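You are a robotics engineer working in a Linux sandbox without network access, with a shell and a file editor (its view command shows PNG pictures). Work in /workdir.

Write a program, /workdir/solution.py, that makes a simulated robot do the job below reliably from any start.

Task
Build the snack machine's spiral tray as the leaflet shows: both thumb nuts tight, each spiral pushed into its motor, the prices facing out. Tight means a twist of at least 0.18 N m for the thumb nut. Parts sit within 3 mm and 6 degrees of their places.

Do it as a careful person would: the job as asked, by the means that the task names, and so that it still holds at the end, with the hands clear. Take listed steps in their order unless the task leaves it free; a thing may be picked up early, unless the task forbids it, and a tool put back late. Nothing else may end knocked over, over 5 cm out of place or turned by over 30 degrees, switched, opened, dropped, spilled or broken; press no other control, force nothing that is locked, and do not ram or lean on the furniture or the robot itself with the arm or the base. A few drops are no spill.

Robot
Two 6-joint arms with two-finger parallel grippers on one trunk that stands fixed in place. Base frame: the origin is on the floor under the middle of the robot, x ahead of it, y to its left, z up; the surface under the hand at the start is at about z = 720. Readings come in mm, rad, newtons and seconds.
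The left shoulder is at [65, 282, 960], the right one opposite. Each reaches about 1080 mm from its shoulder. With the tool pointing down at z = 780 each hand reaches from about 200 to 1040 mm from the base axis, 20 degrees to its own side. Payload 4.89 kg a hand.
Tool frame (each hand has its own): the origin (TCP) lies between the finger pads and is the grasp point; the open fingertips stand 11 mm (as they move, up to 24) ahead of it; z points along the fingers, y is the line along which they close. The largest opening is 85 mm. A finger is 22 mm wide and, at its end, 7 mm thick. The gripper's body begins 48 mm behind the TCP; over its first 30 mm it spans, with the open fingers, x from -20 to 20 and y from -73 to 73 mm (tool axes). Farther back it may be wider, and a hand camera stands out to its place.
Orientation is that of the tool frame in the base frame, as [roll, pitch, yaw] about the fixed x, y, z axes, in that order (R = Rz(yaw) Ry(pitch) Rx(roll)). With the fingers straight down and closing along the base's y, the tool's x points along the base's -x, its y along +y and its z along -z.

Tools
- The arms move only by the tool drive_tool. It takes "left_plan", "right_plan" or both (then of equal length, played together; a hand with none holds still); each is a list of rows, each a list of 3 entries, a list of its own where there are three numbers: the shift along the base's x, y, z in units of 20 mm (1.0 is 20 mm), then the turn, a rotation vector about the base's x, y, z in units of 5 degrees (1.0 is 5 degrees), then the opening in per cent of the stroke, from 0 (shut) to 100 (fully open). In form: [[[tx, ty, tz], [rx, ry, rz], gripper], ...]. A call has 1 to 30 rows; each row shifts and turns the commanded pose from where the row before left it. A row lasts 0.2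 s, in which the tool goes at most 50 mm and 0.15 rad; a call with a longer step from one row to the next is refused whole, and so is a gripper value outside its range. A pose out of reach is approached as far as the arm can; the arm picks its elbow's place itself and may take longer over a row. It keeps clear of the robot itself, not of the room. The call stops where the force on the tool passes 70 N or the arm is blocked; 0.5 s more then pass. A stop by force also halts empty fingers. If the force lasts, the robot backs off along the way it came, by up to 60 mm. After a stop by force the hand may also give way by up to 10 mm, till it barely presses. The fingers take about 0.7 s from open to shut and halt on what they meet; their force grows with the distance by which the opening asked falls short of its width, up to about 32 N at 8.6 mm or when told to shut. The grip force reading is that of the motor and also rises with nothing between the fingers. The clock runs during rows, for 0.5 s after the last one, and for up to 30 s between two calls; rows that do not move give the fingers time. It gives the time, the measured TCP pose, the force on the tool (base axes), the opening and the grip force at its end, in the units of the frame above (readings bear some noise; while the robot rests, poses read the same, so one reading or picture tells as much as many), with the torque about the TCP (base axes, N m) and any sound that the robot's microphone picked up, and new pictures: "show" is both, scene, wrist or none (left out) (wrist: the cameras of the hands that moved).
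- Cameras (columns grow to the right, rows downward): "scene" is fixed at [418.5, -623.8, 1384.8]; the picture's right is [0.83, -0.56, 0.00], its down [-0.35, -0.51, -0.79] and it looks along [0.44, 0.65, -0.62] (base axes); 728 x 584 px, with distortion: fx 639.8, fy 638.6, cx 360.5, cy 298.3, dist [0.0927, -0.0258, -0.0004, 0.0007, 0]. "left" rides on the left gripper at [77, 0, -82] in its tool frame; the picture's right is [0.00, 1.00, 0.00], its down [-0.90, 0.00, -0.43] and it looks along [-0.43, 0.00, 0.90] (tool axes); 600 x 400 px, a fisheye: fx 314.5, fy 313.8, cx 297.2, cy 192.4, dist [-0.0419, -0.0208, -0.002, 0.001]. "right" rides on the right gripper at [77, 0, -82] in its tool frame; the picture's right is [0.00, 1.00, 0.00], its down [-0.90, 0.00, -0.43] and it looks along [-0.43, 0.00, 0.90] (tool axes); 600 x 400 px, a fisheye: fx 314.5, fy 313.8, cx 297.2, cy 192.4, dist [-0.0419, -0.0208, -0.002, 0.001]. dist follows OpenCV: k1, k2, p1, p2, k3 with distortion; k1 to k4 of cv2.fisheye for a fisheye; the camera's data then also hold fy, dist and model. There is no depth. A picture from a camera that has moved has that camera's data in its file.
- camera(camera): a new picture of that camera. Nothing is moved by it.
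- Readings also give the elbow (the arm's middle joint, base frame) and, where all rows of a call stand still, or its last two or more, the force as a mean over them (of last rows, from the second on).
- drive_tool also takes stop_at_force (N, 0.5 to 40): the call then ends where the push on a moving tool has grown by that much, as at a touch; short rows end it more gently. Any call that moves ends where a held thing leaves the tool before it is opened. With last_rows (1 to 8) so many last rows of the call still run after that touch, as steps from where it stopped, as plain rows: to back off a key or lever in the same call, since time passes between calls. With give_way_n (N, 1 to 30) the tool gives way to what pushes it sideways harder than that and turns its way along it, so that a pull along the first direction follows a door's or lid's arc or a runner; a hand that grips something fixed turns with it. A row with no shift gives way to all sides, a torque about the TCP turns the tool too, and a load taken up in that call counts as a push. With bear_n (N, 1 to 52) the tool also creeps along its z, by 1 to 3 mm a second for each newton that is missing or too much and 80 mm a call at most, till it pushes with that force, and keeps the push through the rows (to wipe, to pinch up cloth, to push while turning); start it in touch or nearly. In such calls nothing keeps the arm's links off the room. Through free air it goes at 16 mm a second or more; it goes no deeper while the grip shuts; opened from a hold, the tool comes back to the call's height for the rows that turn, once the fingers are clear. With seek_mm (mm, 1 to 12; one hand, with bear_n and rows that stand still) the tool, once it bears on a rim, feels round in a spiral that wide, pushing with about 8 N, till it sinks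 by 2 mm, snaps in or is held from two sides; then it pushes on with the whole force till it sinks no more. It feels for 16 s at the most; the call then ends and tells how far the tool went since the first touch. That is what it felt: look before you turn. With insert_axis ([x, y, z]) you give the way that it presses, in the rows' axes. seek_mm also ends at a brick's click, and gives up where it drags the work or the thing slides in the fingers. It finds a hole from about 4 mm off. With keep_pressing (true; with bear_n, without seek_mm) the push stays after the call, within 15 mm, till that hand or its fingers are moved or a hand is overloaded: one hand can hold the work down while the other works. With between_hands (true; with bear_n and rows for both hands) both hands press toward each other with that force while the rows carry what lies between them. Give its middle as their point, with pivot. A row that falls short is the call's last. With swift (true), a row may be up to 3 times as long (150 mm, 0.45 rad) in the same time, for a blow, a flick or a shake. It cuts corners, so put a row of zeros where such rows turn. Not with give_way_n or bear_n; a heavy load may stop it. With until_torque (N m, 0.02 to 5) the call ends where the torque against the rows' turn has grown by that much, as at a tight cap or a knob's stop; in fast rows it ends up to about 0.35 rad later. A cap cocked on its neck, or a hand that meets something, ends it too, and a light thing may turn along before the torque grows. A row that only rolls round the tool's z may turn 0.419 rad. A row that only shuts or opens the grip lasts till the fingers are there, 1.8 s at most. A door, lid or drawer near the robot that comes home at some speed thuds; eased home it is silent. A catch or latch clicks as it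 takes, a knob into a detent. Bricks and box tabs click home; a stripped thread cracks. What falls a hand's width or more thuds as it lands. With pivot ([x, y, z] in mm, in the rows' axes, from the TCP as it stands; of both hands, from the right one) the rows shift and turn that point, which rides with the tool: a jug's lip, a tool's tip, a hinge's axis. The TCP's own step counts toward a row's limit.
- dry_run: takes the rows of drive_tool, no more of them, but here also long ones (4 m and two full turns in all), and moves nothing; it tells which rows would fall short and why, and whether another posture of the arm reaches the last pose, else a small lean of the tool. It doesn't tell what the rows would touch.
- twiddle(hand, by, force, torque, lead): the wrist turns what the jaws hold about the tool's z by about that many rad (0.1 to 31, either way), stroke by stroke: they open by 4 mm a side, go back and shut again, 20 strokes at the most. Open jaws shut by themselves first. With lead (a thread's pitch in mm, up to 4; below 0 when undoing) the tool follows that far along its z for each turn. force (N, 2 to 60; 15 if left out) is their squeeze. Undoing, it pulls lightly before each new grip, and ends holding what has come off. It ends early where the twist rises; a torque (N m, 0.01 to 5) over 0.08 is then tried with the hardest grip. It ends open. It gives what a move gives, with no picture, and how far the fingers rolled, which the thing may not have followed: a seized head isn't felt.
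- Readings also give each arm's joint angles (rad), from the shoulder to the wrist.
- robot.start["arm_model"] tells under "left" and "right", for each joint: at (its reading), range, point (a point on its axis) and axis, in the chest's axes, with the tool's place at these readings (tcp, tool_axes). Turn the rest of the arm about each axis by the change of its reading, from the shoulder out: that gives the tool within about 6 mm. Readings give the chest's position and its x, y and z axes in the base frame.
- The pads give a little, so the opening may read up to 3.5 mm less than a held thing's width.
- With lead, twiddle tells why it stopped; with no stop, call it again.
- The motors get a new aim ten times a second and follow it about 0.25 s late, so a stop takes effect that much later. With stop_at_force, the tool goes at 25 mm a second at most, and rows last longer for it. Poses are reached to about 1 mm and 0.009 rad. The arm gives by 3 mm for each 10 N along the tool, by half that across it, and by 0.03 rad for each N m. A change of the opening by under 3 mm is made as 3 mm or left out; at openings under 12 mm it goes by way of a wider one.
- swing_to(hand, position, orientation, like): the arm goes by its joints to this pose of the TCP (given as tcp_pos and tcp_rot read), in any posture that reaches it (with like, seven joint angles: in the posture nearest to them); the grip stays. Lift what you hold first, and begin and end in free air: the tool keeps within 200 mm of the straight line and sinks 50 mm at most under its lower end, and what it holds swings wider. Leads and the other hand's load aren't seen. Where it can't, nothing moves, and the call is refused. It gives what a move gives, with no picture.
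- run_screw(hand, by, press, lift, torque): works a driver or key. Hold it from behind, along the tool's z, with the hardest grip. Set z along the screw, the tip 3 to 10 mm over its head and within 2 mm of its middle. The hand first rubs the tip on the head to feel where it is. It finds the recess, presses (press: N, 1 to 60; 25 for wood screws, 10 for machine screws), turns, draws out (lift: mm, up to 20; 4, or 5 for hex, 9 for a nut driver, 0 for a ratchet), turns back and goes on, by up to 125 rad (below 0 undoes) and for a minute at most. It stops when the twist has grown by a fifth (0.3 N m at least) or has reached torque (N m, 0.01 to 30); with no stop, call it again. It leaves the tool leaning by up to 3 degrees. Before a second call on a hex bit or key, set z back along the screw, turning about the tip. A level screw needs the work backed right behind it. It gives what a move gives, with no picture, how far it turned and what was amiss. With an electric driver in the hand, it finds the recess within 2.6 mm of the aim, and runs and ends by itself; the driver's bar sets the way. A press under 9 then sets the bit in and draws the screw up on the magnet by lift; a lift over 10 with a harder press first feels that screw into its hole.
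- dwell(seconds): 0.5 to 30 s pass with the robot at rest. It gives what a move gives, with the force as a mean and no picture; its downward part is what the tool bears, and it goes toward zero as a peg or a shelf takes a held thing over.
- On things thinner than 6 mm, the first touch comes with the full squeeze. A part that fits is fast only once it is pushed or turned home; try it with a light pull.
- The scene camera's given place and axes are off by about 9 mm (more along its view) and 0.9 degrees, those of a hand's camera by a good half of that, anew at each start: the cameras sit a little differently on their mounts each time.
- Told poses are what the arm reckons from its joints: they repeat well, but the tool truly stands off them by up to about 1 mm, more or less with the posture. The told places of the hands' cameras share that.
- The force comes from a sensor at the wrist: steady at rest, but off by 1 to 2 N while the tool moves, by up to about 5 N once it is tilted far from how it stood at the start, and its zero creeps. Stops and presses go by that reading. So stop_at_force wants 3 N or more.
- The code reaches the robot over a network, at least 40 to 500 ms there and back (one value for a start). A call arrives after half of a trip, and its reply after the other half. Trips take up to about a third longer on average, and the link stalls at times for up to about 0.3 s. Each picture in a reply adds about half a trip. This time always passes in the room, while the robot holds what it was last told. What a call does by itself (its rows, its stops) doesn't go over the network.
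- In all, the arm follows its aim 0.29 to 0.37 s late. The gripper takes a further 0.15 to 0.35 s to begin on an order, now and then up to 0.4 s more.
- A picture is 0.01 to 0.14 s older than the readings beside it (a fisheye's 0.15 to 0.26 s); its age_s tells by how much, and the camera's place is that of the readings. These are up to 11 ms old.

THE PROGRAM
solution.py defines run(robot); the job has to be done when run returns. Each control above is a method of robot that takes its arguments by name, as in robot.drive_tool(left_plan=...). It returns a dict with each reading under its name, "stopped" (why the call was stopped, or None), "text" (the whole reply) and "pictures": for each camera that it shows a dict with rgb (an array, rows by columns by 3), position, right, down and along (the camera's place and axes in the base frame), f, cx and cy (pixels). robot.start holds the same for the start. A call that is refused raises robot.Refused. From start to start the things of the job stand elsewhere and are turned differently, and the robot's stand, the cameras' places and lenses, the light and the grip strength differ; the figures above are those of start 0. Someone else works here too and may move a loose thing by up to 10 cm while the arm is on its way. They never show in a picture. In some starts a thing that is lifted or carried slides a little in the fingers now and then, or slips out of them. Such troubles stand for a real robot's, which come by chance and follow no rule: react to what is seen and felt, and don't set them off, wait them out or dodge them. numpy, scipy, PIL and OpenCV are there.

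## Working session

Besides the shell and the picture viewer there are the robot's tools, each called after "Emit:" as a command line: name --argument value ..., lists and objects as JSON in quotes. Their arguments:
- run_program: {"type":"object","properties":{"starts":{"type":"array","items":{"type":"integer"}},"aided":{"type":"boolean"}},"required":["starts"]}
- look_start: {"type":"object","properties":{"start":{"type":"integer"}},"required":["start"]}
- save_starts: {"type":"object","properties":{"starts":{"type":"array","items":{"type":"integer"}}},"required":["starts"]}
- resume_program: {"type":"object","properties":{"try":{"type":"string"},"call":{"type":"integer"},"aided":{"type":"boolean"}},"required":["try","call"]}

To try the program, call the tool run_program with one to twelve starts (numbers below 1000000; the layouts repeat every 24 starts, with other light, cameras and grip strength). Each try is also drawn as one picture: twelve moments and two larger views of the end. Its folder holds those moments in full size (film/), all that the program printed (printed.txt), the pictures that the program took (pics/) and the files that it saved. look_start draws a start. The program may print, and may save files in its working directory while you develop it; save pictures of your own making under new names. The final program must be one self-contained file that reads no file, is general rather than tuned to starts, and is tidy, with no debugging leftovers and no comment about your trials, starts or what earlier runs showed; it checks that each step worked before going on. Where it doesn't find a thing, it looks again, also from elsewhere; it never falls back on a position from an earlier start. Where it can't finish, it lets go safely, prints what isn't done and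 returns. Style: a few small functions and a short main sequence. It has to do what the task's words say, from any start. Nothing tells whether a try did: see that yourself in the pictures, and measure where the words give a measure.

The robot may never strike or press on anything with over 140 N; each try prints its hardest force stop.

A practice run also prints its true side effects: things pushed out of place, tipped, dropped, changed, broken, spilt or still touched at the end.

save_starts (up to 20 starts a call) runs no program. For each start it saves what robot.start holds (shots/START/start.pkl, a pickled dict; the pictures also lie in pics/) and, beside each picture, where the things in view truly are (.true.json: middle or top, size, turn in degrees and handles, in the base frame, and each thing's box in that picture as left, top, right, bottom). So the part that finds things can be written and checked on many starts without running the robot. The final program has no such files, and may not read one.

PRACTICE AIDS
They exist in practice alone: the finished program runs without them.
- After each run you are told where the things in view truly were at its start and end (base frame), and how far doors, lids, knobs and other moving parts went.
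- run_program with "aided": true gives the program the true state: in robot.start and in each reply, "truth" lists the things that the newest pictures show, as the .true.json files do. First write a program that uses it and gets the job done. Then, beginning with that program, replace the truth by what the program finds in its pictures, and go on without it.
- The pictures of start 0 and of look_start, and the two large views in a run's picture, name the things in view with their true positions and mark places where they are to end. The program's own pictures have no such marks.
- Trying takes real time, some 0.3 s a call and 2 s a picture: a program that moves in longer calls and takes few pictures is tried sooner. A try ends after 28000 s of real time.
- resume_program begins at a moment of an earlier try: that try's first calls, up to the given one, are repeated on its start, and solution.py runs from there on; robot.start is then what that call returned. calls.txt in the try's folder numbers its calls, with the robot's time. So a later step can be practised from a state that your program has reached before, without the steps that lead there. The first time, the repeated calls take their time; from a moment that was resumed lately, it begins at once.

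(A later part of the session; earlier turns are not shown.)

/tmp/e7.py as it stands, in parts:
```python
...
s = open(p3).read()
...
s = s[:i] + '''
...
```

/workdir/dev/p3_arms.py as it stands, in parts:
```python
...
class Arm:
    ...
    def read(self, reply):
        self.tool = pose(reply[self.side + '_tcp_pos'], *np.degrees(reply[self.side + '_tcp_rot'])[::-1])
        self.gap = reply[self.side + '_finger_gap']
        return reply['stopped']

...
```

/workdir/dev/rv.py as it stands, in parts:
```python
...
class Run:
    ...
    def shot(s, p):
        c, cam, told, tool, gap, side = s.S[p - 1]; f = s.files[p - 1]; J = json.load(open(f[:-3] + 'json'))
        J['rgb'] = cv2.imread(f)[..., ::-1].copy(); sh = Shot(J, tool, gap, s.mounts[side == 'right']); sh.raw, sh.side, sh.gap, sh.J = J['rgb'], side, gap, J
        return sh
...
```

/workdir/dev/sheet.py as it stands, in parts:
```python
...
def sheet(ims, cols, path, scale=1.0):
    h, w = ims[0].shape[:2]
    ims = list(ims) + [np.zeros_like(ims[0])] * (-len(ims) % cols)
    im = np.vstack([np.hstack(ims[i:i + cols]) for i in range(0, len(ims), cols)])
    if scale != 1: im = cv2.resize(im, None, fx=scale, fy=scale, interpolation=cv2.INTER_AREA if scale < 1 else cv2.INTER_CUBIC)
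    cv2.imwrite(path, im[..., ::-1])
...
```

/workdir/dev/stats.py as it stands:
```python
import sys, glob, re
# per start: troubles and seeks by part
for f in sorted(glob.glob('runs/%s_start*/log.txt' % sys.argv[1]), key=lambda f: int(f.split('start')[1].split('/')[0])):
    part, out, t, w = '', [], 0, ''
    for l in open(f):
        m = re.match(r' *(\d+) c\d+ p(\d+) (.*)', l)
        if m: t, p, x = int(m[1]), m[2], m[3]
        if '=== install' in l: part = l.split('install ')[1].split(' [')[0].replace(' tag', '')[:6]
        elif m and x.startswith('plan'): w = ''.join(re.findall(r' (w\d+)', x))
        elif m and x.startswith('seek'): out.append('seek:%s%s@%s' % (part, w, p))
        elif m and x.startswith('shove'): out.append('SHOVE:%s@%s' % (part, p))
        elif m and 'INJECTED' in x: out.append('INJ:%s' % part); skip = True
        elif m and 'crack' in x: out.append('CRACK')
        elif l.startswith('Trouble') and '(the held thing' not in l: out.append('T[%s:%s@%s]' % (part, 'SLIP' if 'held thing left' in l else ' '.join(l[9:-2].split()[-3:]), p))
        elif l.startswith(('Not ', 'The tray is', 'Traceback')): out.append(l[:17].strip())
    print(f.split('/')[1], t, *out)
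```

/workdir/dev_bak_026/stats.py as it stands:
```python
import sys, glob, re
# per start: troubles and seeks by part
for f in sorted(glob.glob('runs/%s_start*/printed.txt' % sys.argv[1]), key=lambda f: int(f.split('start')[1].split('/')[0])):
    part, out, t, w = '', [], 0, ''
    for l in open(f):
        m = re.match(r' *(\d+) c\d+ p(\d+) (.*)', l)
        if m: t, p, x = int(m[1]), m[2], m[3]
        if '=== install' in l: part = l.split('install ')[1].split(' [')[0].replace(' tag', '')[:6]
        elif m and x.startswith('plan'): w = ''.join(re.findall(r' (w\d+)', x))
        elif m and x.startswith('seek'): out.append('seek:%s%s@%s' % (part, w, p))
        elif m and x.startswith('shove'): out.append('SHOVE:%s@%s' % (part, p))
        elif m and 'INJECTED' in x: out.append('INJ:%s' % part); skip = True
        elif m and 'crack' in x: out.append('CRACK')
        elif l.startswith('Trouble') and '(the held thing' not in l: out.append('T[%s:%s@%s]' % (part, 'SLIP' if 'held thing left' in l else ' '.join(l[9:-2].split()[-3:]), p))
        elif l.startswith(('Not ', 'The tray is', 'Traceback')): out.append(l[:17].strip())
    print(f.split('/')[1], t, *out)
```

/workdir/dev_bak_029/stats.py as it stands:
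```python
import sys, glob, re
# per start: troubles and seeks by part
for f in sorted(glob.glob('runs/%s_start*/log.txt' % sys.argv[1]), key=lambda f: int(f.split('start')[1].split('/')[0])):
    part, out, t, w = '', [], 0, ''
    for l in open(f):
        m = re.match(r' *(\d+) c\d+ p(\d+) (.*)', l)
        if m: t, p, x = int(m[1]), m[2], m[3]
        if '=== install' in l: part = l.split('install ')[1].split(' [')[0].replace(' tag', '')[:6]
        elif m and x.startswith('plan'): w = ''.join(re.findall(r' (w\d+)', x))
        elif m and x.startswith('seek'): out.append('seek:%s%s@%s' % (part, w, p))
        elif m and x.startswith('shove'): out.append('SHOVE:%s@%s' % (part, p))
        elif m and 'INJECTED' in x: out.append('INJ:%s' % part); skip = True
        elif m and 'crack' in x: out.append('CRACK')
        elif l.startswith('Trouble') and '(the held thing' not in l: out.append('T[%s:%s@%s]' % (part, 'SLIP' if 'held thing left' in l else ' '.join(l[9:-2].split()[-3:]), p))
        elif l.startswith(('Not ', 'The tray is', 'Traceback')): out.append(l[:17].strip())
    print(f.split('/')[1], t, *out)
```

Emit:
run_program --starts '[67,70,52,57,71,76,81,85,90,92]'

```text
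start 67: the program ran to its end; ended at 1932 s after 815 calls; force stops 0; side effects: none; picture: runs/029_start67/film.png
truly, at the start (base frame, mm): spiral tray middle [846.0, 186.0, 763.0], turned 93.0 degrees; spiral motor middle [838.0, -139.0, 748.0], turned 131.0 degrees; spiral motor middle [840.0, -310.0, 748.0], turned -139.0 degrees; spiral motor middle [750.0, -266.0, 748.0], turned 87.0 degrees; spiral motor middle [748.0, -57.0, 748.0], turned -83.0 degrees; clamp bar middle [632.0, 180.0, 726.0], turned -73.0 degrees; wire spiral middle [675.0, 510.0, 750.0], turned -179.0 degrees; wire spiral middle [755.0, 511.0, 750.0], turned -179.0 degrees; wire spiral middle [835.0, 512.0, 750.0], turned -179.0 degrees; wire spiral middle [1017.0, 484.0, 748.0], turned 84.0 degrees; lane divider middle [617.0, -152.0, 754.0], turned 8.0 degrees; lane divider middle [651.0, -147.0, 754.0], turned 8.0 degrees; lane divider middle [686.0, -142.0, 754.0], turned 8.0 degrees; blue price tag middle [922.0, -53.0, 744.0], turned -88.0 degrees; purple price tag middle [965.0, -142.0, 744.0], turned -88.0 degrees; orange price tag middle [925.0, -143.0, 744.0], turned -88.0 degrees
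truly, at the end (base frame, mm): spiral tray middle [696.0, 187.0, 763.0], turned 93.0 degrees; spiral motor middle [600.0, 220.0, 754.0], turned 93.0 degrees; spiral motor middle [607.0, 70.0, 754.0], turned 93.0 degrees; spiral motor middle [604.0, 145.0, 754.0], turned 93.0 degrees; spiral motor middle [596.0, 294.0, 754.0], turned 93.0 degrees; clamp bar middle [602.0, 182.0, 788.0], turned -87.0 degrees; wire spiral middle [682.0, 298.0, 750.0], turned 93.0 degrees; wire spiral middle [686.0, 225.0, 750.0], turned 93.0 degrees; wire spiral middle [690.0, 150.0, 750.0], turned 93.0 degrees; wire spiral middle [693.0, 75.0, 750.0], turned 93.0 degrees; lane divider middle [712.0, 112.0, 752.0], turned 93.0 degrees; lane divider middle [708.0, 188.0, 752.0], turned 93.0 degrees; lane divider middle [704.0, 263.0, 752.0], turned 93.0 degrees; blue price tag middle [810.0, 80.0, 742.0], turned 93.0 degrees; purple price tag middle [806.0, 155.0, 742.0], turned 93.0 degrees; orange price tag middle [802.0, 230.0, 742.0], turned 93.0 degrees
Trouble: the bar has been moved.
The tray is built.

start 70: the program ran to its end; ended at 3035 s after 1173 calls; force stops 0; side effects: none; picture: runs/029_start70/film.png
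truly, at the start (base frame, mm): spiral tray middle [892.0, 191.0, 763.0], turned -92.0 degrees; spiral motor middle [959.0, -277.0, 748.0], turned -103.0 degrees; spiral motor middle [691.0, -242.0, 748.0], turned 2.0 degrees; spiral motor middle [785.0, -83.0, 748.0], turned 91.0 degrees; spiral motor middle [847.0, -13.0, 748.0], turned -158.0 degrees; clamp bar middle [715.0, 148.0, 726.0], turned -91.0 degrees; wire spiral middle [721.0, 476.0, 750.0], turned -180.0 degrees; wire spiral middle [801.0, 476.0, 750.0], turned -180.0 degrees; wire spiral middle [881.0, 476.0, 750.0], turned -180.0 degrees; wire spiral middle [1109.0, 429.0, 744.0], turned 73.0 degrees; lane divider middle [659.0, -100.0, 754.0], turned 2.0 degrees; lane divider middle [694.0, -99.0, 754.0], turned 2.0 degrees; lane divider middle [729.0, -98.0, 754.0], turned 2.0 degrees; blue price tag middle [946.0, -59.0, 744.0], turned -112.0 degrees; purple price tag middle [950.0, -158.0, 744.0], turned -112.0 degrees; orange price tag middle [913.0, -143.0, 744.0], turned -112.0 degrees
truly, at the end (base frame, mm): spiral tray middle [697.0, 192.0, 763.0], turned -91.0 degrees; spiral motor middle [788.0, 78.0, 754.0], turned -91.0 degrees; spiral motor middle [791.0, 153.0, 754.0], turned -91.0 degrees; spiral motor middle [792.0, 228.0, 754.0], turned -91.0 degrees; spiral motor middle [793.0, 304.0, 754.0], turned -91.0 degrees; clamp bar middle [790.0, 190.0, 788.0], turned -91.0 degrees; wire spiral middle [706.0, 306.0, 751.0], turned -91.0 degrees; wire spiral middle [703.0, 79.0, 751.0], turned -91.0 degrees; wire spiral middle [703.0, 155.0, 750.0], turned -91.0 degrees; wire spiral middle [705.0, 229.0, 750.0], turned -91.0 degrees; lane divider middle [684.0, 193.0, 752.0],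 turned 89.0 degrees; lane divider middle [685.0, 268.0, 752.0], turned 89.0 degrees; lane divider middle [683.0, 118.0, 752.0], turned 89.0 degrees; blue price tag middle [590.0, 307.0, 742.0], turned -91.0 degrees; purple price tag middle [589.0, 232.0, 742.0], turned -91.0 degrees; orange price tag middle [587.0, 156.0, 742.0], turned -91.0 degrees
Trouble: the left arm did not arrive (stopped in row 5 (left hand): the held thing left the tool; the commanded pose is now the measured one).
Trouble: the left arm did not arrive (stopped in row 5 (left hand): the held thing left the tool; the commanded pose is now the measured one).
Trouble: the spiral does not go in.
Trouble: the left arm did not arrive (stopped in row 5 (left hand): the held thing left the tool; the commanded pose is now the measured one).
Trouble: the spiral is not where it was.
Trouble: the spiral does not go in.
The tray is built.

start 52: the program ran to its end; ended at 1498 s after 565 calls; force stops 0; side effects: none; picture: runs/029_start52/film.png
truly, at the start (base frame, mm): spiral tray middle [767.0, 126.0, 763.0], turned -89.0 degrees; spiral motor middle [829.0, -303.0, 748.0], turned 62.0 degrees; spiral motor middle [1065.0, -173.0, 748.0], turned 44.0 degrees; spiral motor middle [752.0, -123.0, 748.0], turned -135.0 degrees; spiral motor middle [999.0, -277.0, 748.0], turned 72.0 degrees; clamp bar middle [589.0, 179.0, 726.0], turned 95.0 degrees; wire spiral middle [607.0, 451.0, 750.0], turned -176.0 degrees; wire spiral middle [687.0, 456.0, 750.0], turned -176.0 degrees; wire spiral middle [767.0, 461.0, 750.0], turned -176.0 degrees; wire spiral middle [925.0, 478.0, 748.0], turned 146.0 degrees; lane divider middle [594.0, -195.0, 754.0], turned 1.0 degrees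; lane divider middle [629.0, -195.0, 754.0], turned 1.0 degrees; lane divider middle [664.0, -194.0, 754.0], turned 1.0 degrees; blue price tag middle [827.0, -89.0, 744.0], turned -93.0 degrees; purple price tag middle [863.0, -181.0, 744.0], turned -93.0 degrees; orange price tag middle [823.0, -179.0, 744.0], turned -93.0 degrees
truly, at the end (base frame, mm): spiral tray middle [696.0, 126.0, 763.0], turned -89.0 degrees; spiral motor middle [790.0, 166.0, 754.0], turned -88.0 degrees; spiral motor middle [1199.0, -174.0, 734.0], turned -108.0 degrees; spiral motor middle [788.0, 241.0, 754.0], turned -88.0 degrees; spiral motor middle [792.0, 91.0, 754.0], turned -89.0 degrees; clamp bar middle [699.0, 126.0, 732.0], turned 92.0 degrees; wire spiral middle [607.0, 451.0, 750.0], turned -176.0 degrees; wire spiral middle [687.0, 456.0, 750.0], turned -176.0 degrees; wire spiral middle [767.0, 461.0, 750.0], turned -176.0 degrees; wire spiral middle [925.0, 478.0, 748.0], turned 146.0 degrees; lane divider middle [594.0, -195.0, 754.0], turned 1.0 degrees; lane divider middle [629.0, -195.0, 754.0], turned 1.0 degrees; lane divider middle [664.0, -194.0, 754.0], turned 1.0 degrees; blue price tag middle [827.0, -89.0, 744.0], turned -93.0 degrees; purple price tag middle [863.0, -181.0, 744.0], turned -93.0 degrees; orange price tag middle [823.0, -179.0, 744.0], turned -93.0 degrees
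Trouble: the right arm did not arrive (stopped in row 5 (right hand): the held thing left the tool; the commanded pose is now the measured one).
Trouble: the motor is out of reach.
Trouble: the motor is out of reach.
Trouble: the motor is out of reach.
Trouble: the motor is out of reach.
Trouble: the motor is out of reach.
Trouble: the motor is out of reach.
Trouble: the motor is out of reach.
Not done: the same step failed again and again. Still to fit: motor, bar, nut, nut, spiral, spiral, spiral, spiral, divider, divider, divider, blue tag, purple tag, orange tag, green tag

start 57: the program ran to its end; ended at 1839 s after 691 calls; force stops 0; side effects: none; picture: runs/029_start57/film.png
truly, at the start (base frame, mm): spiral tray middle [795.0, 230.0, 763.0], turned 97.0 degrees; spiral motor middle [897.0, -206.0, 748.0], turned -25.0 degrees; spiral motor middle [796.0, -253.0, 748.0], turned -69.0 degrees; spiral motor middle [730.0, -195.0, 748.0], turned 45.0 degrees; spiral motor middle [1042.0, -92.0, 748.0], turned -171.0 degrees; clamp bar middle [607.0, 169.0, 726.0], turned -84.0 degrees; wire spiral middle [641.0, 543.0, 750.0], turned 177.0 degrees; wire spiral middle [721.0, 539.0, 750.0], turned 177.0 degrees; wire spiral middle [801.0, 535.0, 750.0], turned 177.0 degrees; wire spiral middle [1065.0, 529.0, 744.0], turned 120.0 degrees; lane divider middle [586.0, -117.0, 754.0], turned 6.0 degrees; lane divider middle [621.0, -113.0, 754.0], turned 6.0 degrees; lane divider middle [656.0, -110.0, 754.0], turned 6.0 degrees; blue price tag middle [809.0, -1.0, 744.0], turned -75.0 degrees; purple price tag middle [871.0, -77.0, 744.0], turned -75.0 degrees; orange price tag middle [832.0, -87.0, 744.0], turned -75.0 degrees
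truly, at the end (base frame, mm): spiral tray middle [707.0, 231.0, 763.0], turned 96.0 degrees; spiral motor middle [617.0, 183.0, 754.0], turned 96.0 degrees; spiral motor middle [609.0, 257.0, 754.0], turned 96.0 degrees; spiral motor middle [600.0, 332.0, 754.0], turned 96.0 degrees; spiral motor middle [625.0, 109.0, 754.0], turned 97.0 degrees; clamp bar middle [614.0, 221.0, 788.0], turned -84.0 degrees; wire spiral middle [695.0, 266.0, 750.0], turned 96.0 degrees; wire spiral middle [687.0, 343.0, 750.0], turned 96.0 degrees; wire spiral middle [703.0, 193.0, 750.0], turned 96.0 degrees; wire spiral middle [711.0, 119.0, 751.0], turned 96.0 degrees; lane divider middle [728.0, 158.0, 752.0], turned 96.0 degrees; lane divider middle [719.0, 232.0, 752.0], turned 96.0 degrees; lane divider middle [711.0, 306.0, 752.0], turned 96.0 degrees; blue price tag middle [827.0, 130.0, 742.0], turned 97.0 degrees; purple price tag middle [819.0, 205.0, 742.0], turned 96.0 degrees; orange price tag middle [810.0, 280.0, 742.0], turned 97.0 degrees
The tray is built.

start 71: the program ran to its end; ended at 1936 s after 718 calls; force stops 0; side effects: none; picture: runs/029_start71/film.png
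truly, at the start (base frame, mm): spiral tray middle [786.0, 158.0, 763.0], turned -95.0 degrees; spiral motor middle [767.0, -201.0, 748.0], turned -37.0 degrees; spiral motor middle [926.0, -261.0, 748.0], turned 116.0 degrees; spiral motor middle [764.0, -77.0, 748.0], turned 162.0 degrees; spiral motor middle [833.0, -73.0, 748.0], turned -99.0 degrees; clamp bar middle [604.0, 143.0, 726.0], turned 91.0 degrees; wire spiral middle [649.0, 486.0, 750.0], turned 179.0 degrees; wire spiral middle [729.0, 485.0, 750.0], turned 179.0 degrees; wire spiral middle [809.0, 484.0, 750.0], turned 179.0 degrees; wire spiral middle [1054.0, 519.0, 744.0], turned 161.0 degrees; lane divider middle [615.0, -107.0, 754.0], turned -1.0 degrees; lane divider middle [650.0, -107.0, 754.0], turned -1.0 degrees; lane divider middle [685.0, -108.0, 754.0], turned -1.0 degrees; blue price tag middle [895.0, -76.0, 744.0], turned -92.0 degrees; purple price tag middle [931.0, -167.0, 744.0], turned -92.0 degrees; orange price tag middle [891.0, -165.0, 744.0], turned -92.0 degrees
truly, at the end (base frame, mm): spiral tray middle [706.0, 159.0, 763.0], turned -95.0 degrees; spiral motor middle [796.0, 114.0, 754.0], turned -94.0 degrees; spiral motor middle [790.0, 39.0, 754.0], turned -95.0 degrees; spiral motor middle [803.0, 189.0, 754.0], turned -95.0 degrees; spiral motor middle [809.0, 263.0, 754.0], turned -95.0 degrees; clamp bar middle [800.0, 151.0, 788.0], turned 85.0 degrees; wire spiral middle [716.0, 195.0, 750.0], turned -94.0 degrees; wire spiral middle [722.0, 269.0, 750.0], turned -94.0 degrees; wire spiral middle [710.0, 121.0, 750.0], turned -94.0 degrees; wire spiral middle [704.0, 45.0, 750.0], turned -95.0 degrees; lane divider middle [687.0, 85.0, 752.0], turned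 85.0 degrees; lane divider middle [693.0, 160.0, 752.0], turned 85.0 degrees; lane divider middle [699.0, 235.0, 752.0], turned 86.0 degrees; blue price tag middle [606.0, 280.0, 742.0], turned -94.0 degrees; purple price tag middle [600.0, 205.0, 742.0], turned -95.0 degrees; orange price tag middle [595.0, 130.0, 742.0], turned -94.0 degrees
The tray is built.

start 76: the program ran to its end; ended at 2023 s after 802 calls; force stops 0; side effects: none; picture: runs/029_start76/film.png
truly, at the start (base frame, mm): spiral tray middle [767.0, 126.0, 763.0], turned -89.0 degrees; spiral motor middle [829.0, -303.0, 748.0], turned 62.0 degrees; spiral motor middle [1065.0, -173.0, 748.0], turned 44.0 degrees; spiral motor middle [752.0, -123.0, 748.0], turned -135.0 degrees; spiral motor middle [999.0, -277.0, 748.0], turned 72.0 degrees; clamp bar middle [589.0, 179.0, 726.0], turned 95.0 degrees; wire spiral middle [607.0, 451.0, 750.0], turned -176.0 degrees; wire spiral middle [687.0, 456.0, 750.0], turned -176.0 degrees; wire spiral middle [767.0, 461.0, 750.0], turned -176.0 degrees; wire spiral middle [925.0, 478.0, 748.0], turned 146.0 degrees; lane divider middle [594.0, -195.0, 754.0], turned 1.0 degrees; lane divider middle [629.0, -195.0, 754.0], turned 1.0 degrees; lane divider middle [664.0, -194.0, 754.0], turned 1.0 degrees; blue price tag middle [827.0, -89.0, 744.0], turned -93.0 degrees; purple price tag middle [863.0, -181.0, 744.0], turned -93.0 degrees; orange price tag middle [823.0, -179.0, 744.0], turned -93.0 degrees
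truly, at the end (base frame, mm): spiral tray middle [697.0, 127.0, 763.0], turned -89.0 degrees; spiral motor middle [792.0, 91.0, 754.0], turned -89.0 degrees; spiral motor middle [790.0, 166.0, 754.0], turned -89.0 degrees; spiral motor middle [789.0, 242.0, 754.0], turned -89.0 degrees; spiral motor middle [794.0, 17.0, 754.0], turned -89.0 degrees; clamp bar middle [791.0, 129.0, 788.0], turned 92.0 degrees; wire spiral middle [703.0, 163.0, 751.0], turned -87.0 degrees; wire spiral middle [702.0, 239.0, 750.0], turned -89.0 degrees; wire spiral middle [705.0, 89.0, 750.0], turned -88.0 degrees; wire spiral middle [707.0, 14.0, 751.0], turned -88.0 degrees; lane divider middle [685.0, 52.0, 752.0], turned 91.0 degrees; lane divider middle [684.0, 127.0, 752.0], turned 91.0 degrees; lane divider middle [682.0, 202.0, 752.0], turned 91.0 degrees; blue price tag middle [585.0, 237.0, 742.0], turned -89.0 degrees; purple price tag middle [587.0, 162.0, 742.0], turned -89.0 degrees; orange price tag middle [589.0, 87.0, 742.0], turned -89.0 degrees
Trouble: the jaws missed the nut.
Trouble: the left arm did not arrive (stopped in row 4 (left hand): the held thing left the tool; the commanded pose is now the measured one).
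The tray is built.

start 81: the program ran to its end; ended at 2060 s after 824 calls; force stops 0; side effects: none; picture: runs/029_start81/film.png
truly, at the start (base frame, mm): spiral tray middle [795.0, 230.0, 763.0], turned 97.0 degrees; spiral motor middle [897.0, -206.0, 748.0], turned -25.0 degrees; spiral motor middle [796.0, -253.0, 748.0], turned -69.0 degrees; spiral motor middle [730.0, -195.0, 748.0], turned 45.0 degrees; spiral motor middle [1042.0, -92.0, 748.0], turned -171.0 degrees; clamp bar middle [607.0, 169.0, 726.0], turned -84.0 degrees; wire spiral middle [641.0, 543.0, 750.0], turned 177.0 degrees; wire spiral middle [721.0, 539.0, 750.0], turned 177.0 degrees; wire spiral middle [801.0, 535.0, 750.0], turned 177.0 degrees; wire spiral middle [1065.0, 529.0, 744.0], turned 120.0 degrees; lane divider middle [586.0, -117.0, 754.0], turned 6.0 degrees; lane divider middle [621.0, -113.0, 754.0], turned 6.0 degrees; lane divider middle [656.0, -110.0, 754.0], turned 6.0 degrees; blue price tag middle [809.0, -1.0, 744.0], turned -75.0 degrees; purple price tag middle [871.0, -77.0, 744.0], turned -75.0 degrees; orange price tag middle [832.0, -87.0, 744.0], turned -75.0 degrees
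truly, at the end (base frame, mm): spiral tray middle [706.0, 229.0, 763.0], turned 96.0 degrees; spiral motor middle [616.0, 181.0, 754.0], turned 96.0 degrees; spiral motor middle [608.0, 256.0, 754.0], turned 96.0 degrees; spiral motor middle [600.0, 331.0, 754.0], turned 96.0 degrees; spiral motor middle [626.0, 107.0, 754.0], turned 96.0 degrees; clamp bar middle [612.0, 218.0, 788.0], turned -84.0 degrees; wire spiral middle [695.0, 266.0, 750.0], turned 96.0 degrees; wire spiral middle [687.0, 341.0, 750.0], turned 98.0 degrees; wire spiral middle [703.0, 191.0, 750.0], turned 97.0 degrees; wire spiral middle [711.0, 117.0, 751.0], turned 96.0 degrees; lane divider middle [727.0, 156.0, 752.0], turned 97.0 degrees; lane divider middle [719.0, 231.0, 752.0], turned 96.0 degrees; lane divider middle [710.0, 305.0, 752.0], turned 96.0 degrees; blue price tag middle [827.0, 130.0, 742.0], turned 97.0 degrees; purple price tag middle [818.0, 204.0, 742.0], turned 96.0 degrees; orange price tag middle [810.0, 278.0, 742.0], turned 96.0 degrees
Trouble: the left arm did not arrive (stopped in row 5 (left hand): the held thing left the tool; the commanded pose is now the measured one).
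Trouble: the left arm did not arrive (stopped in row 27 (left hand): the held thing left the tool; the commanded pose is now the measured one).
The tray is built.

start 85: the program ran to its end; ended at 1947 s after 701 calls; force stops 0; side effects: none; picture: runs/029_start85/film.png
truly, at the start (base frame, mm): spiral tray middle [845.0, 177.0, 763.0], turned -86.0 degrees; spiral motor middle [1035.0, -118.0, 748.0], turned -61.0 degrees; spiral motor middle [780.0, -176.0, 748.0], turned 135.0 degrees; spiral motor middle [818.0, -89.0, 748.0], turned 171.0 degrees; spiral motor middle [749.0, -257.0, 748.0], turned 102.0 degrees; clamp bar middle [633.0, 221.0, 726.0], turned -91.0 degrees; wire spiral middle [670.0, 512.0, 750.0], turned -175.0 degrees; wire spiral middle [750.0, 518.0, 750.0], turned -175.0 degrees; wire spiral middle [830.0, 524.0, 750.0], turned -175.0 degrees; wire spiral middle [1000.0, 532.0, 748.0], turned 120.0 degrees; lane divider middle [621.0, -121.0, 754.0], turned 2.0 degrees; lane divider middle [656.0, -120.0, 754.0], turned 2.0 degrees; lane divider middle [691.0, -119.0, 754.0], turned 2.0 degrees; blue price tag middle [909.0, -87.0, 744.0], turned -92.0 degrees; purple price tag middle [946.0, -179.0, 744.0], turned -92.0 degrees; orange price tag middle [907.0, -177.0, 744.0], turned -92.0 degrees
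truly, at the end (base frame, mm): spiral tray middle [702.0, 202.0, 763.0], turned -88.0 degrees; spiral motor middle [798.0, 167.0, 754.0], turned -88.0 degrees; spiral motor middle [796.0, 242.0, 754.0], turned -88.0 degrees; spiral motor middle [793.0, 317.0, 754.0], turned -88.0 degrees; spiral motor middle [800.0, 92.0, 754.0], turned -88.0 degrees; clamp bar middle [797.0, 205.0, 788.0], turned -88.0 degrees; wire spiral middle [706.0, 314.0, 750.0], turned -88.0 degrees; wire spiral middle [709.0, 239.0, 750.0], turned -88.0 degrees; wire spiral middle [711.0, 164.0, 750.0], turned -88.0 degrees; wire spiral middle [713.0, 89.0, 750.0], turned -88.0 degrees; lane divider middle [692.0, 127.0, 752.0], turned 92.0 degrees; lane divider middle [689.0, 202.0, 752.0], turned 92.0 degrees; lane divider middle [687.0, 277.0, 752.0], turned 92.0 degrees; blue price tag middle [590.0, 312.0, 742.0], turned -89.0 degrees; purple price tag middle [592.0, 237.0, 742.0], turned -88.0 degrees; orange price tag middle [594.0, 162.0, 742.0], turned -88.0 degrees
The tray is built.

start 90: the program ran to its end; ended at 1991 s after 827 calls; force stops 0; side effects: none; picture: runs/029_start90/film.png
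truly, at the start (base frame, mm): spiral tray middle [834.0, 181.0, 763.0], turned 85.0 degrees; spiral motor middle [764.0, -93.0, 748.0], turned -61.0 degrees; spiral motor middle [698.0, -289.0, 748.0], turned -134.0 degrees; spiral motor middle [773.0, -284.0, 748.0], turned -45.0 degrees; spiral motor middle [936.0, -304.0, 748.0], turned -61.0 degrees; clamp bar middle [617.0, 182.0, 726.0], turned -89.0 degrees; wire spiral middle [656.0, 477.0, 750.0], turned -177.0 degrees; wire spiral middle [736.0, 482.0, 750.0], turned -177.0 degrees; wire spiral middle [816.0, 486.0, 750.0], turned -177.0 degrees; wire spiral middle [896.0, 491.0, 750.0], turned -177.0 degrees; lane divider middle [620.0, -121.0, 754.0], turned 3.0 degrees; lane divider middle [655.0, -119.0, 754.0], turned 3.0 degrees; lane divider middle [690.0, -117.0, 754.0], turned 3.0 degrees; blue price tag middle [900.0, -106.0, 744.0], turned -90.0 degrees; purple price tag middle [940.0, -196.0, 744.0], turned -90.0 degrees; orange price tag middle [900.0, -196.0, 744.0], turned -90.0 degrees
truly, at the end (base frame, mm): spiral tray middle [701.0, 182.0, 763.0], turned 86.0 degrees; spiral motor middle [616.0, 301.0, 754.0], turned 86.0 degrees; spiral motor middle [610.0, 227.0, 754.0], turned 85.0 degrees; spiral motor middle [604.0, 152.0, 754.0], turned 86.0 degrees; spiral motor middle [598.0, 78.0, 754.0], turned 86.0 degrees; clamp bar middle [607.0, 189.0, 788.0], turned -95.0 degrees; wire spiral middle [697.0, 221.0, 750.0], turned 86.0 degrees; wire spiral middle [702.0, 296.0, 750.0], turned 86.0 degrees; wire spiral middle [691.0, 145.0, 750.0], turned 86.0 degrees; wire spiral middle [685.0, 72.0, 750.0], turned 86.0 degrees; lane divider middle [708.0, 106.0, 752.0], turned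 85.0 degrees; lane divider middle [714.0, 181.0, 752.0], turned 85.0 degrees; lane divider middle [720.0, 256.0, 752.0], turned 86.0 degrees; blue price tag middle [801.0, 61.0, 742.0], turned 86.0 degrees; purple price tag middle [807.0, 136.0, 742.0], turned 86.0 degrees; orange price tag middle [812.0, 211.0, 742.0], turned 86.0 degrees
Trouble: the jaws missed the nut.
Trouble: the right arm did not arrive (stopped in row 4 (right hand): the held thing left the tool; the commanded pose is now the measured one).
The tray is built.

start 92: the program ran to its end; ended at 1878 s after 643 calls; force stops 0; side effects: none; picture: runs/029_start92/film.png
truly, at the start (base frame, mm): spiral tray middle [828.0, 160.0, 763.0], turned -87.0 degrees; spiral motor middle [769.0, -44.0, 748.0], turned 124.0 degrees; spiral motor middle [1030.0, -96.0, 748.0], turned 163.0 degrees; spiral motor middle [774.0, -255.0, 748.0], turned -108.0 degrees; spiral motor middle [948.0, -261.0, 748.0], turned 97.0 degrees; clamp bar middle [650.0, 199.0, 726.0], turned -80.0 degrees; wire spiral middle [682.0, 484.0, 750.0], turned 175.0 degrees; wire spiral middle [762.0, 478.0, 750.0], turned 175.0 degrees; wire spiral middle [842.0, 471.0, 750.0], turned 175.0 degrees; wire spiral middle [978.0, 459.0, 749.0], turned 94.0 degrees; lane divider middle [615.0, -120.0, 754.0], turned -3.0 degrees; lane divider middle [650.0, -122.0, 754.0], turned -3.0 degrees; lane divider middle [685.0, -124.0, 754.0], turned -3.0 degrees; blue price tag middle [894.0, -76.0, 744.0], turned -82.0 degrees; purple price tag middle [946.0, -160.0, 744.0], turned -82.0 degrees; orange price tag middle [906.0, -165.0, 744.0], turned -82.0 degrees
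truly, at the end (base frame, mm): spiral tray middle [701.0, 160.0, 763.0], turned -87.0 degrees; spiral motor middle [789.0, 277.0, 754.0], turned -87.0 degrees; spiral motor middle [794.0, 202.0, 754.0], turned -87.0 degrees; spiral motor middle [797.0, 128.0, 754.0], turned -87.0 degrees; spiral motor middle [802.0, 52.0, 754.0], turned -87.0 degrees; clamp bar middle [796.0, 164.0, 788.0], turned -87.0 degrees; wire spiral middle [703.0, 272.0, 750.0], turned -87.0 degrees; wire spiral middle [707.0, 198.0, 750.0], turned -87.0 degrees; wire spiral middle [711.0, 124.0, 750.0], turned -87.0 degrees; wire spiral middle [715.0, 47.0, 750.0], turned -86.0 degrees; lane divider middle [692.0, 84.0, 752.0], turned 93.0 degrees; lane divider middle [688.0, 159.0, 752.0], turned 93.0 degrees; lane divider middle [684.0, 234.0, 752.0], turned 93.0 degrees; blue price tag middle [586.0, 266.0, 742.0], turned -87.0 degrees; purple price tag middle [590.0, 190.0, 742.0], turned -87.0 degrees; orange price tag middle [595.0, 116.0, 742.0], turned -86.0 degrees
The tray is built.
```

```bash
cd /workdir; cp -r dev dev_bak_029; python dev/stats.py 029; grep -v "^    " runs/029_start52/log.txt | sed -n '/install motor \[  95.  -112/,$p' | cut -c1-220 | head -24; grep -v "^    " runs/029_start70/log.txt | sed -n '/install spiral/,/install divider/p' | grep -E "examine|plan|Trouble|put_down|search|jaws|feel \[ *3" | cut -c1-200
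```

```text
029_start52 1481 T[motor:SLIP@38] T[motor:out of reach@74] T[motor:out of reach@95] T[motor:out of reach@116] T[motor:out of reach@137] T[motor:out of reach@158] T[motor:out of reach@179] T[motor:out of reach@200] Not done: the sam
029_start57 1829 seek:motorw28@54 seek:nutw28@77 The tray is built
029_start67 1923 T[bar:has been moved@22] seek:dividew4@137 seek:dividew4@151 seek:bluew52@199 The tray is built
029_start70 3024 seek:barw30@61 T[spiral:SLIP@91] SHOVE:spiral@126 SHOVE:spiral@130 T[spiral:SLIP@140] T[spiral:not go in@167] T[spiral:SLIP@189] T[spiral:where it was@212] T[spiral:not go in@245] The tray is built
029_start71 1925 seek:barw30@61 seek:dividew4@140 The tray is built
029_start76 2012 seek:nutw28@78 T[nut:missed the nut@85] T[divide:SLIP@147] The tray is built
029_start81 2053 seek:nutw28@68 seek:nutw28@77 T[divide:SLIP@117] T[green:SLIP@156] The tray is built
029_start85 1936 The tray is built
029_start90 1981 T[nut:missed the nut@66] T[nut:SLIP@84] seek:dividew4@156 seek:bluew52@208 The tray is built
029_start92 1866 The tray is built
 536 c260 p72 === install motor [  95.  -112.5   34. ]
 559 c266 p74 examine (motor[1199.2 -173.4  733.9] y34.6 up0.00, 0.65) moved [-0.1  0.5 -0.2  0.  -0.  -0.6]
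 559 c266 p74 plan hop inf None [7s]
Trouble: the motor is out of reach.
 601 c289 p85 tray tra 0.71 [ 0.   0.   0.4  0.   0.  -0. ]; tra 0.72 [ 0.3 -0.   0.1 -0.  -0.  -0. ]; tra 0.72 [ 0.3 -0.   0.1 -0.  -0.  -0. ] tray[696.  126.2 720.1] y1.5 up1.00
 627 c299 p89 search (motor[ 920.1 -105.1  809.8] y172.4 up-0.18, 0.30) [12s]
 669 c309 p93 search (motor[1190.9 -329.2  772.5] y-179.4 up-0.10, 0.26) [13s]
 669 c309 p93 survey 
 669 c309 p93 === install motor [  95.  -112.5   34. ]
 713 c315 p95 examine (motor[1199.2 -173.5  733.7] y42.7 up0.00, 0.64) moved [ 0.1  0.1 -0.   0.  -0.  -1. ]
 713 c315 p95 plan hop inf None [7s]
Trouble: the motor is out of reach.
 756 c339 p106 tray tra 0.72 [-0.   0.  -0.2 -0.1 -0.   0. ]; tra 0.73 [-0.2  0.3 -0.1 -0.  -0.   0. ]; tra 0.73 [-0.2  0.3 -0.1 -0.  -0.   0. ] tray[695.8 126.4 719.9] y1.5 up1.00
 782 c349 p110 search (motor[ 919.9 -107.6  810.1] y178.9 up-0.33, 0.30) [12s]
 824 c359 p114 search (motor[1155.1 -304.6  821.5] y-0.8 up0.13, 0.23) [14s]
 824 c359 p114 survey 
 824 c359 p114 === install motor [  95.  -112.5   34. ]
 869 c365 p116 examine (motor[1199.3 -173.4  733.4] y43.5 up0.00, 0.62) moved [ 0.2  0.1 -0.3  0.   0.  -0.4]
 869 c365 p116 plan hop inf None [7s]
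Trouble: the motor is out of reach.
 911 c388 p127 tray tra 0.70 [-0.  -0.   0.5  0.  -0.   0. ]; tra 0.70 [-0.1 -0.2  0.5 -0.  -0.   0. ]; tra 0.71 [-0.1 -0.2  0.5 -0.  -0.   0. ] tray[695.7 126.2 720.5] y1.5 up1.00
 936 c398 p131 search (motor[ 920.1 -111.2  811.2] y175.7 up-0.20, 0.32) [12s]
 978 c408 p135 search (motor[1199.5 -293.8  761.4] y-179.0 up0.02, 0.23) [13s]
 978 c408 p135 survey 
 964 c317 p83 examine (spiral[719.8 484.1 750.3] y-89.7 up1.00 r4, 0.58) moved [-0.  -0.3  0.   0.4 -4.  -0.1]
 964 c317 p83 plan hop 1.9 left w50 goal[  0.7 112.5  31. ] y0 tilt 15 at [56.9  1.2 16.9] 
 982 c327 p84 jaws gap 50.0 F [1.  0.8 0. ] 
1007 c340 p86 feel [33.  -0.5 -0. ] left 8.2 F [ 0.6 -0.4 -0.6] M [-7.  3. -2.] gap 49.6 
1017 c346 p88 examine (spiral[698.1 305.9 749.9] y-0.6 up1.00 r2, 0.61) moved [ 0.2  0.8 -0.6 -2.2  0.2  0.4]
1025 c350 p90 examine (spiral[799.8 484.3 749.9] y-89.6 up1.00 r3, 0.59) moved [-0.3 -0.3 -0.4  0.1 -5.7  0.1]
1025 c350 p90 plan hop 1.9 left w50 goal[ 0.7 37.5 31. ] y0 tilt 15 at [57.   0.9 16.9] 
1039 c356 p91 jaws gap 50.0 F [0.9 0.3 0.4] 
1041 c358 p91 jaws gap 0.0 F [ 1.1  0.4 -0.3] 
1041 c358 p91 put_down spiral[800.1 484.6 749.9] y-89.9 up1.00 r3 
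Trouble: the left arm did not arrive (stopped in row 5 (left hand): the held thing left the tool; the commanded pose is now the measured one).
1096 c392 p106 search (spiral[833.4 488.5 751.2] y-90.4 up0.26 r-75, 0.58) [26s]
1133 c396 p108 examine (spiral[833.3 488.1 750.2] y-90.0 up0.32 r-72, 0.58) moved [-0.2 -0.4 -1.   0.1 -1.2  0.5]
1133 c396 p108 plan hop inf None [7s]
1154 c400 p110 examine (spiral[881.1 484.8 750.7] y-88.9 up1.00 r-0, 0.61) moved [ 0.3 -0.3 -0.6  0.1 -1.8 -0.3]
1154 c400 p110 plan hop inf None [7s]
1178 c405 p112 examine (spiral[1116.4  427.3  745.4] y163.0 up1.00 r2, 0.59) moved [ 0.4  0.3  1.1 -2.  -0.5  0.4]
1178 c405 p112 plan hop 23.3 left w50 goal[-20.3  37.5  31. ] y0 tilt 36 at [26.9  9.  18.5] 
1205 c416 p113 jaws gap 47.6 F [ 0.3 -1.2  0.4] 
1238 c431 p117 examine (spiral[675.4 236.9 750.1] y-0.1 up0.99 r8, 0.60) moved [-0.3  6.3 -0.6 -9.5  0.3  0.9]
1238 c431 p117 plan hop 3.5 left w50 goal[ 0.7 37.5 31. ] y0 tilt 15 at [56.1  2.9 19.8] 
1252 c438 p118 jaws gap 49.1 F [0.6 0.3 2.9] 
1274 c451 p120 feel [33.  -0.6 -0. ] left 10.6 F [-2.4 -1.8  0.3] M [13.  8. -2.] gap 48.8 
1289 c457 p122 examine (spiral[697.2 229.6 750.3] y-1.1 up1.00 r4, 0.64) moved [ 0.6 -0.7 -0.5 -4.8  0.  -0. ]
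1296 c461 p124 examine (spiral[833.1 488.  750.4] y-90.1 up0.34 r-70, 0.59) moved [-0.2 -0.1  0.2 -0.  -1.1 -0.1]
1296 c461 p124 plan hop inf None [7s]
1317 c465 p126 examine (spiral[881.2 484.6 750.2] y-88.9 up1.00 r3, 0.57) moved [ 0.1 -0.2 -0.5  0.2 -3.6  0. ]
1317 c465 p126 plan hop inf None [7s]
1356 c478 p128 examine (spiral[888.6 507.1 749.2] y-88.0 up0.98 r-12, 0.37) moved [-7.6 -3.5 -1.   2.3 15.1  1.3]
1368 c482 p130 examine (spiral[881.5 506.1 750.5] y-88.8 up0.88 r-28, 0.50) moved [-14.7  -4.4   0.3  -1.7  31.3  -0.2]
1368 c482 p130 plan hop inf None [7s]
1404 c495 p132 examine (spiral[882.4 537.  748.4] y-82.5 up0.20 r-79, 0.33) moved [-14.    4.9  -2.1  -6.   50.2   4. ]
1418 c499 p134 examine (spiral[879.2 537.8 750.2] y-88.9 up-0.05 r-93, 0.36) moved [-17.3   5.7  -0.4  -0.4  64.7  -0.7]
1418 c499 p134 search (spiral[877.9 531.1 750.6] y-89.8 up1.00 r2, 0.58) [25s]
1418 c499 p134 plan hop 16.9 left w50 goal[-20.3 -37.5  31. ] y0 tilt 55 at [-39.6  -1.6  15. ] 
1464 c509 p135 jaws gap 47.9 F [ 1.6 -0.8  0. ] 
1487 c522 p139 examine (spiral[685.8 151.3 748.8] y-0.5 up0.56 r56, 0.53) moved [11.6 -4.4 -1.7 56.1  2.8 -1.5]
1487 c522 p139 plan hop 21.6 left w50 goal[-20.3 -37.5  31. ] y0 tilt 24 at [-22.    7.9  12.6] [5s]
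1504 c528 p140 jaws gap 47.6 F [1.2 1.3 2.8] 
1508 c531 p140 jaws gap 0.0 F [ 0.4  0.6 -0.1] 
1508 c531 p140 put_down spiral[674.2 155.7 750.5] y-1.0 up0.90 r26 
Trouble: the left arm did not arrive (stopped in row 5 (left hand): the held thing left the tool; the commanded pose is now the measured one).
1561 c565 p155 search (spiral[754.1 392.7 839.3] y163.7 up0.43 r33, 0.36) [24s]
1601 c573 p159 search (spiral[661.3 168.  755.8] y-0.7 up0.84 r-33, 0.64) [22s]
1635 c577 p161 examine (spiral[661.2 169.1 756. ] y-1.2 up0.83 r-34, 0.66) moved [ 0.   0.7 -0.1  1.7 -0.1 -0.6]
1635 c577 p161 plan hop 15.5 left w50 goal[-20.3 -37.5  31. ] y0 tilt 17 at [-11.9 -13.7  15.2] [4s]
1652 c584 p162 jaws gap 48.5 F [ 1.4 -0.1  2.3] 
1689 c616 p167 jaws gap 44.9 F [-0.7  0.9 -0.2] 
1702 c624 p167 put_down spiral[661.  168.4 756.1] y-1.1 up0.83 r-34 
Trouble: the spiral does not go in.
1756 c658 p182 search (spiral[772.2 339.8 806.3] y153.8 up-0.39 r143, 0.33) [22s]
1794 c666 p186 search (spiral[655.   64.1 817.4] y-171.4 up0.03 r-88, 0.40) [21s]
1832 c670 p188 examine (spiral[838.7 487.  751.7] y-87.0 up0.01 r-89, 0.59) moved [-0.2  0.1  0.2  0.4 -0.3 -0.1]
1832 c670 p188 plan hop 11.6 left w50 goal[  0.7 -37.5  31. ] y0 >> hop 2.2 right w50 goal[  0.7 -37.5  31. ] y0 at [52.1 -0.  17.6] tilt 28 at [ 70.6 -17.7   0.2] [5s]
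1854 c680 p189 jaws gap 50.0 F [-0.1 -0.3  0.7] 
1858 c683 p189 jaws gap 0.0 F [0.6 0.4 0.4] 
1858 c683 p189 put_down spiral[824.3 471.8 751.7] y-87.4 up0.01 r-89 
Trouble: the left arm did not arrive (stopped in row 5 (left hand): the held thing left the tool; the commanded pose is now the measured one).
1919 c717 p204 search (spiral[661.3 309.8 817.8] y173.4 up0.98 r12, 0.35) [21s]
1961 c726 p208 search (spiral[844.8 387.6 810.9] y-105.7 up0.18 r-60, 0.52) [22s]
2002 c730 p210 examine (spiral[842.2 386.5 803.8] y-113.1 up-0.21 r-126, 0.10) moved [-3.  -0.1 -5.4  9.8 26.2 68.5]
2014 c734 p212 examine (spiral[846.1 388.8 792.4] y-111.9 up-0.23 r-124, 0.09) moved [  0.9   2.2 -16.9   6.9  29.4  66.9]
2014 c734 p212 search (spiral[873.  275.7 742.4] y159.5 up0.41 r66, 0.40) [26s]
Trouble: the spiral is not where it was.
2099 c766 p227 search (spiral[661.3  21.4 806. ] y-175.3 up-0.65 r131, 0.33) [21s]
2142 c775 p231 search (spiral[825.5 327.8 811.5] y-174.0 up0.88 r-28, 0.33) [22s]
2176 c783 p235 search (spiral[787.7 326.1 793. ] y18.0 up0.04 r63, 0.39) [23s]
2214 c787 p237 examine (spiral[916.7 254.5 744.1] y157.0 up0.21 r78, 0.60) moved [ 0.2 -0.1  0.5  8.7 -3.8  0. ]
2214 c787 p237 plan hop 12.1 left w50 goal[  0.7 -37.5  31. ] y0 >> hop 1.4 right w50 goal[  0.7 -37.5  31. ] y0 at [56.9 -0.  17. ] tilt 0 at [-23.9  14.5   3.1] [6s]
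2231 c793 p238 jaws gap 49.6 F [ 0.9 -0.8  1. ] 
2256 c807 p240 jaws gap 49.6 F [ 0.7 -2.4 -0.1] 
2281 c818 p242 feel [33.  -0.6  0. ] left 25.4 F [0.5 0.2 0.2] M [3. 8. 5.] gap 49.1 
2300 c829 p243 feel [33.  -0.6  0. ] left 21.8 F [-0.3 -0.8  0.1] M [9. 4. 8.] gap 49.1 
2318 c839 p244 feel [33.  -0.6  0. ] left 23.3 F [-0.2 -0.9  0.2] M [8. 6. 4.] gap 49.1 
2332 c846 p245 feel [33.  -0.6  0. ] left 21.7 F [-0.2 -0.9 -0.1] M [ 8. 12.  9.] gap 49.1 
2335 c848 p245 jaws gap 49.1 F [ 1.  -0.9 -0.8] 
2335 c848 p245 put_down spiral[674.4 154.5 744.1] y156.8 up0.21 r78 
Trouble: the spiral does not go in.
2386 c881 p260 search (spiral[800.3 364.  810. ] y-106.7 up0.03 r87, 0.32) [23s]
2421 c889 p264 search (spiral[782.4 295.  785.6] y79.2 up0.26 r-61, 0.38) [22s]
2461 c897 p268 search (spiral[674.9 155.6 750. ] y-2.2 up0.98 r-10, 0.65) [22s]
2495 c901 p270 examine (spiral[674.9 155.9 750.2] y-2.4 up0.99 r-6, 0.66) moved [-0.   0.3  0.1 -0.8  0.2 -0.4]
2495 c901 p270 plan hop 1.9 left w50 goal[  0.7 -37.5  31. ] y0 tilt 15 at [57.1 -1.8 16.9] 
2510 c911 p271 jaws gap 50.0 F [ 0.9 -0.8  1.2] 
2532 c924 p273 feel [33.  -0.5  0. ] left 10.0 F [-1.3 -0.6  0.1] M [11. 11. -1.] gap 49.6 
2541 c930 p275 examine (spiral[695.  154.8 750.4] y-0.6 up0.99 r-6, 0.66) moved [-0.3 -0.6 -0.3  0.  -0.2  0.4]
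2550 c934 p277 examine (spiral[836.4 488.4 750.9] y-83.8 up1.00 r-3, 0.55) moved [-0.1 -0.1 -0.4  0.2  1.6  0.4]
2550 c934 p277 plan hop 1.9 left w50 goal[   0.7 -112.5   31. ] y0 tilt 15 at [56.6 -1.  16.9] 
2566 c944 p278 jaws gap 49.6 F [1.2 0.  0.9] 
2593 c957 p280 feel [33.  -0.7  0. ] left 8.4 F [-1.6 -0.2  0.3] M [ 3. -1. -1.] gap 49.1 
2602 c963 p282 examine (spiral[694.8  79.4 751. ] y-0.9 up0.99 r-10, 0.66) moved [ 0.8 -0.8  0.2 -6.5  0.6  0.1]
```

```bash
cd /workdir && grep -v "^    " runs/029_start52/log.txt | grep -B9 -A8 -m1 "^Trouble" | cut -c1-250; grep -n "^    motor" runs/029_start52/log.txt | head -8; python - <<'P'
exec(open('dev/rv.py').read())
R=Run('029_start52')
ims=[R.shot(p).raw for p in (36,37,38,50,51,52)]
sheet(ims,3,'/tmp/s.png')
P
```

```text
 253 c126 p37 examine (motor[1065.3 -171.9  746.9] y134.3 up1.00, 0.62) moved [ 0.3  0.5 -0.7  0.  -0.1  1.8]
 253 c126 p37 plan hop 10.2 right w28 goal[ -45. -112.   34.] y0 tilt 45 at [ 0.  10.2 26.4] 
 267 c129 p38 motor above 0.56 [-0.1  0.2  0.   0.  -0.  -0.5]
 273 c134 p38 settle [1057.7 -178.6  805.3] err [ 0.5 -0.4  0.   0.2 -0.1  0.1] 
 276 c135 p38 feel [  0.  -0. -32.] left -0.9 F [ 0.1  0.  -0.4] M [-3.  8. 12.] gap 37.2 
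 278 c137 p38 jaws gap 28.0 F [-0.2  0.5  0. ] 
 281 c139 p38 read stopped in row 5 (right hand): the held thing left the tool; the commanded pose is now the  
 282 c140 p38 jaws gap 0.0 F [ 0.1  0.  -0.1] 
 282 c140 p38 put_down motor[ 998.6 -168.7  746.9] y133.8 up1.00 
Trouble: the right arm did not arrive (stopped in row 5 (right hand): the held thing left the tool; the commanded pose is now the measured one).
 318 c165 p49 tray tra 0.73 [0.  0.  0.4 0.  0.  0. ]; tra 0.74 [0.1 0.1 0.3 0.1 0.  0. ]; tra 0.74 [0.1 0.1 0.3 0.  0.  0. ] tray[695.9 126.4 720.3] y1.5 up1.00
 344 c175 p53 search (motor[919.4 -99.1 806.7] y-177.8 up0.12, 0.29) [12s]
 344 c175 p53 survey 
 344 c175 p53 === install motor [95.  37.5 34. ]
 379 c179 p55 examine (motor[ 828.7 -302.4  747.2] y152.3 up1.00, 0.70) moved [-0.  -0.1 -0.5  0.  -0.1  1. ]
 379 c179 p55 plan hop 1.5 right w28 goal[95.  37.5 34. ] y0 tilt 15 at [-0.  -3.8 27.5] 
 382 c181 p56 motor above 0.70 [-0.2 -0.6 -0.   0.  -0.  -0.2]
 388 c186 p56 settle [ 830.1 -299.6  806.7] err [-0.2 -0.1  0.3 -0.   0.1 -0. ] 
15:    motor[ 828.7 -302.9  746.9] y151.6 up1.00
16:    motor[ 751.5 -123.2  747.6] y-44.4 up1.00
17:    motor[ 998.9 -277.3  747.2] y163.1 up1.00
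18:    motor[1065.1 -172.3  747.6] y132.5 up1.00
82:    motor[ 828.8 -302.4  747.6] y151.3 up1.00
83:    motor[ 999.1 -277.   747.2] y162.5 up1.00
84:    motor[1199.3 -173.8  734.1] y32.6 up0.00
146:    motor[1199.1 -173.6  733.8] y45.8 up0.00
```

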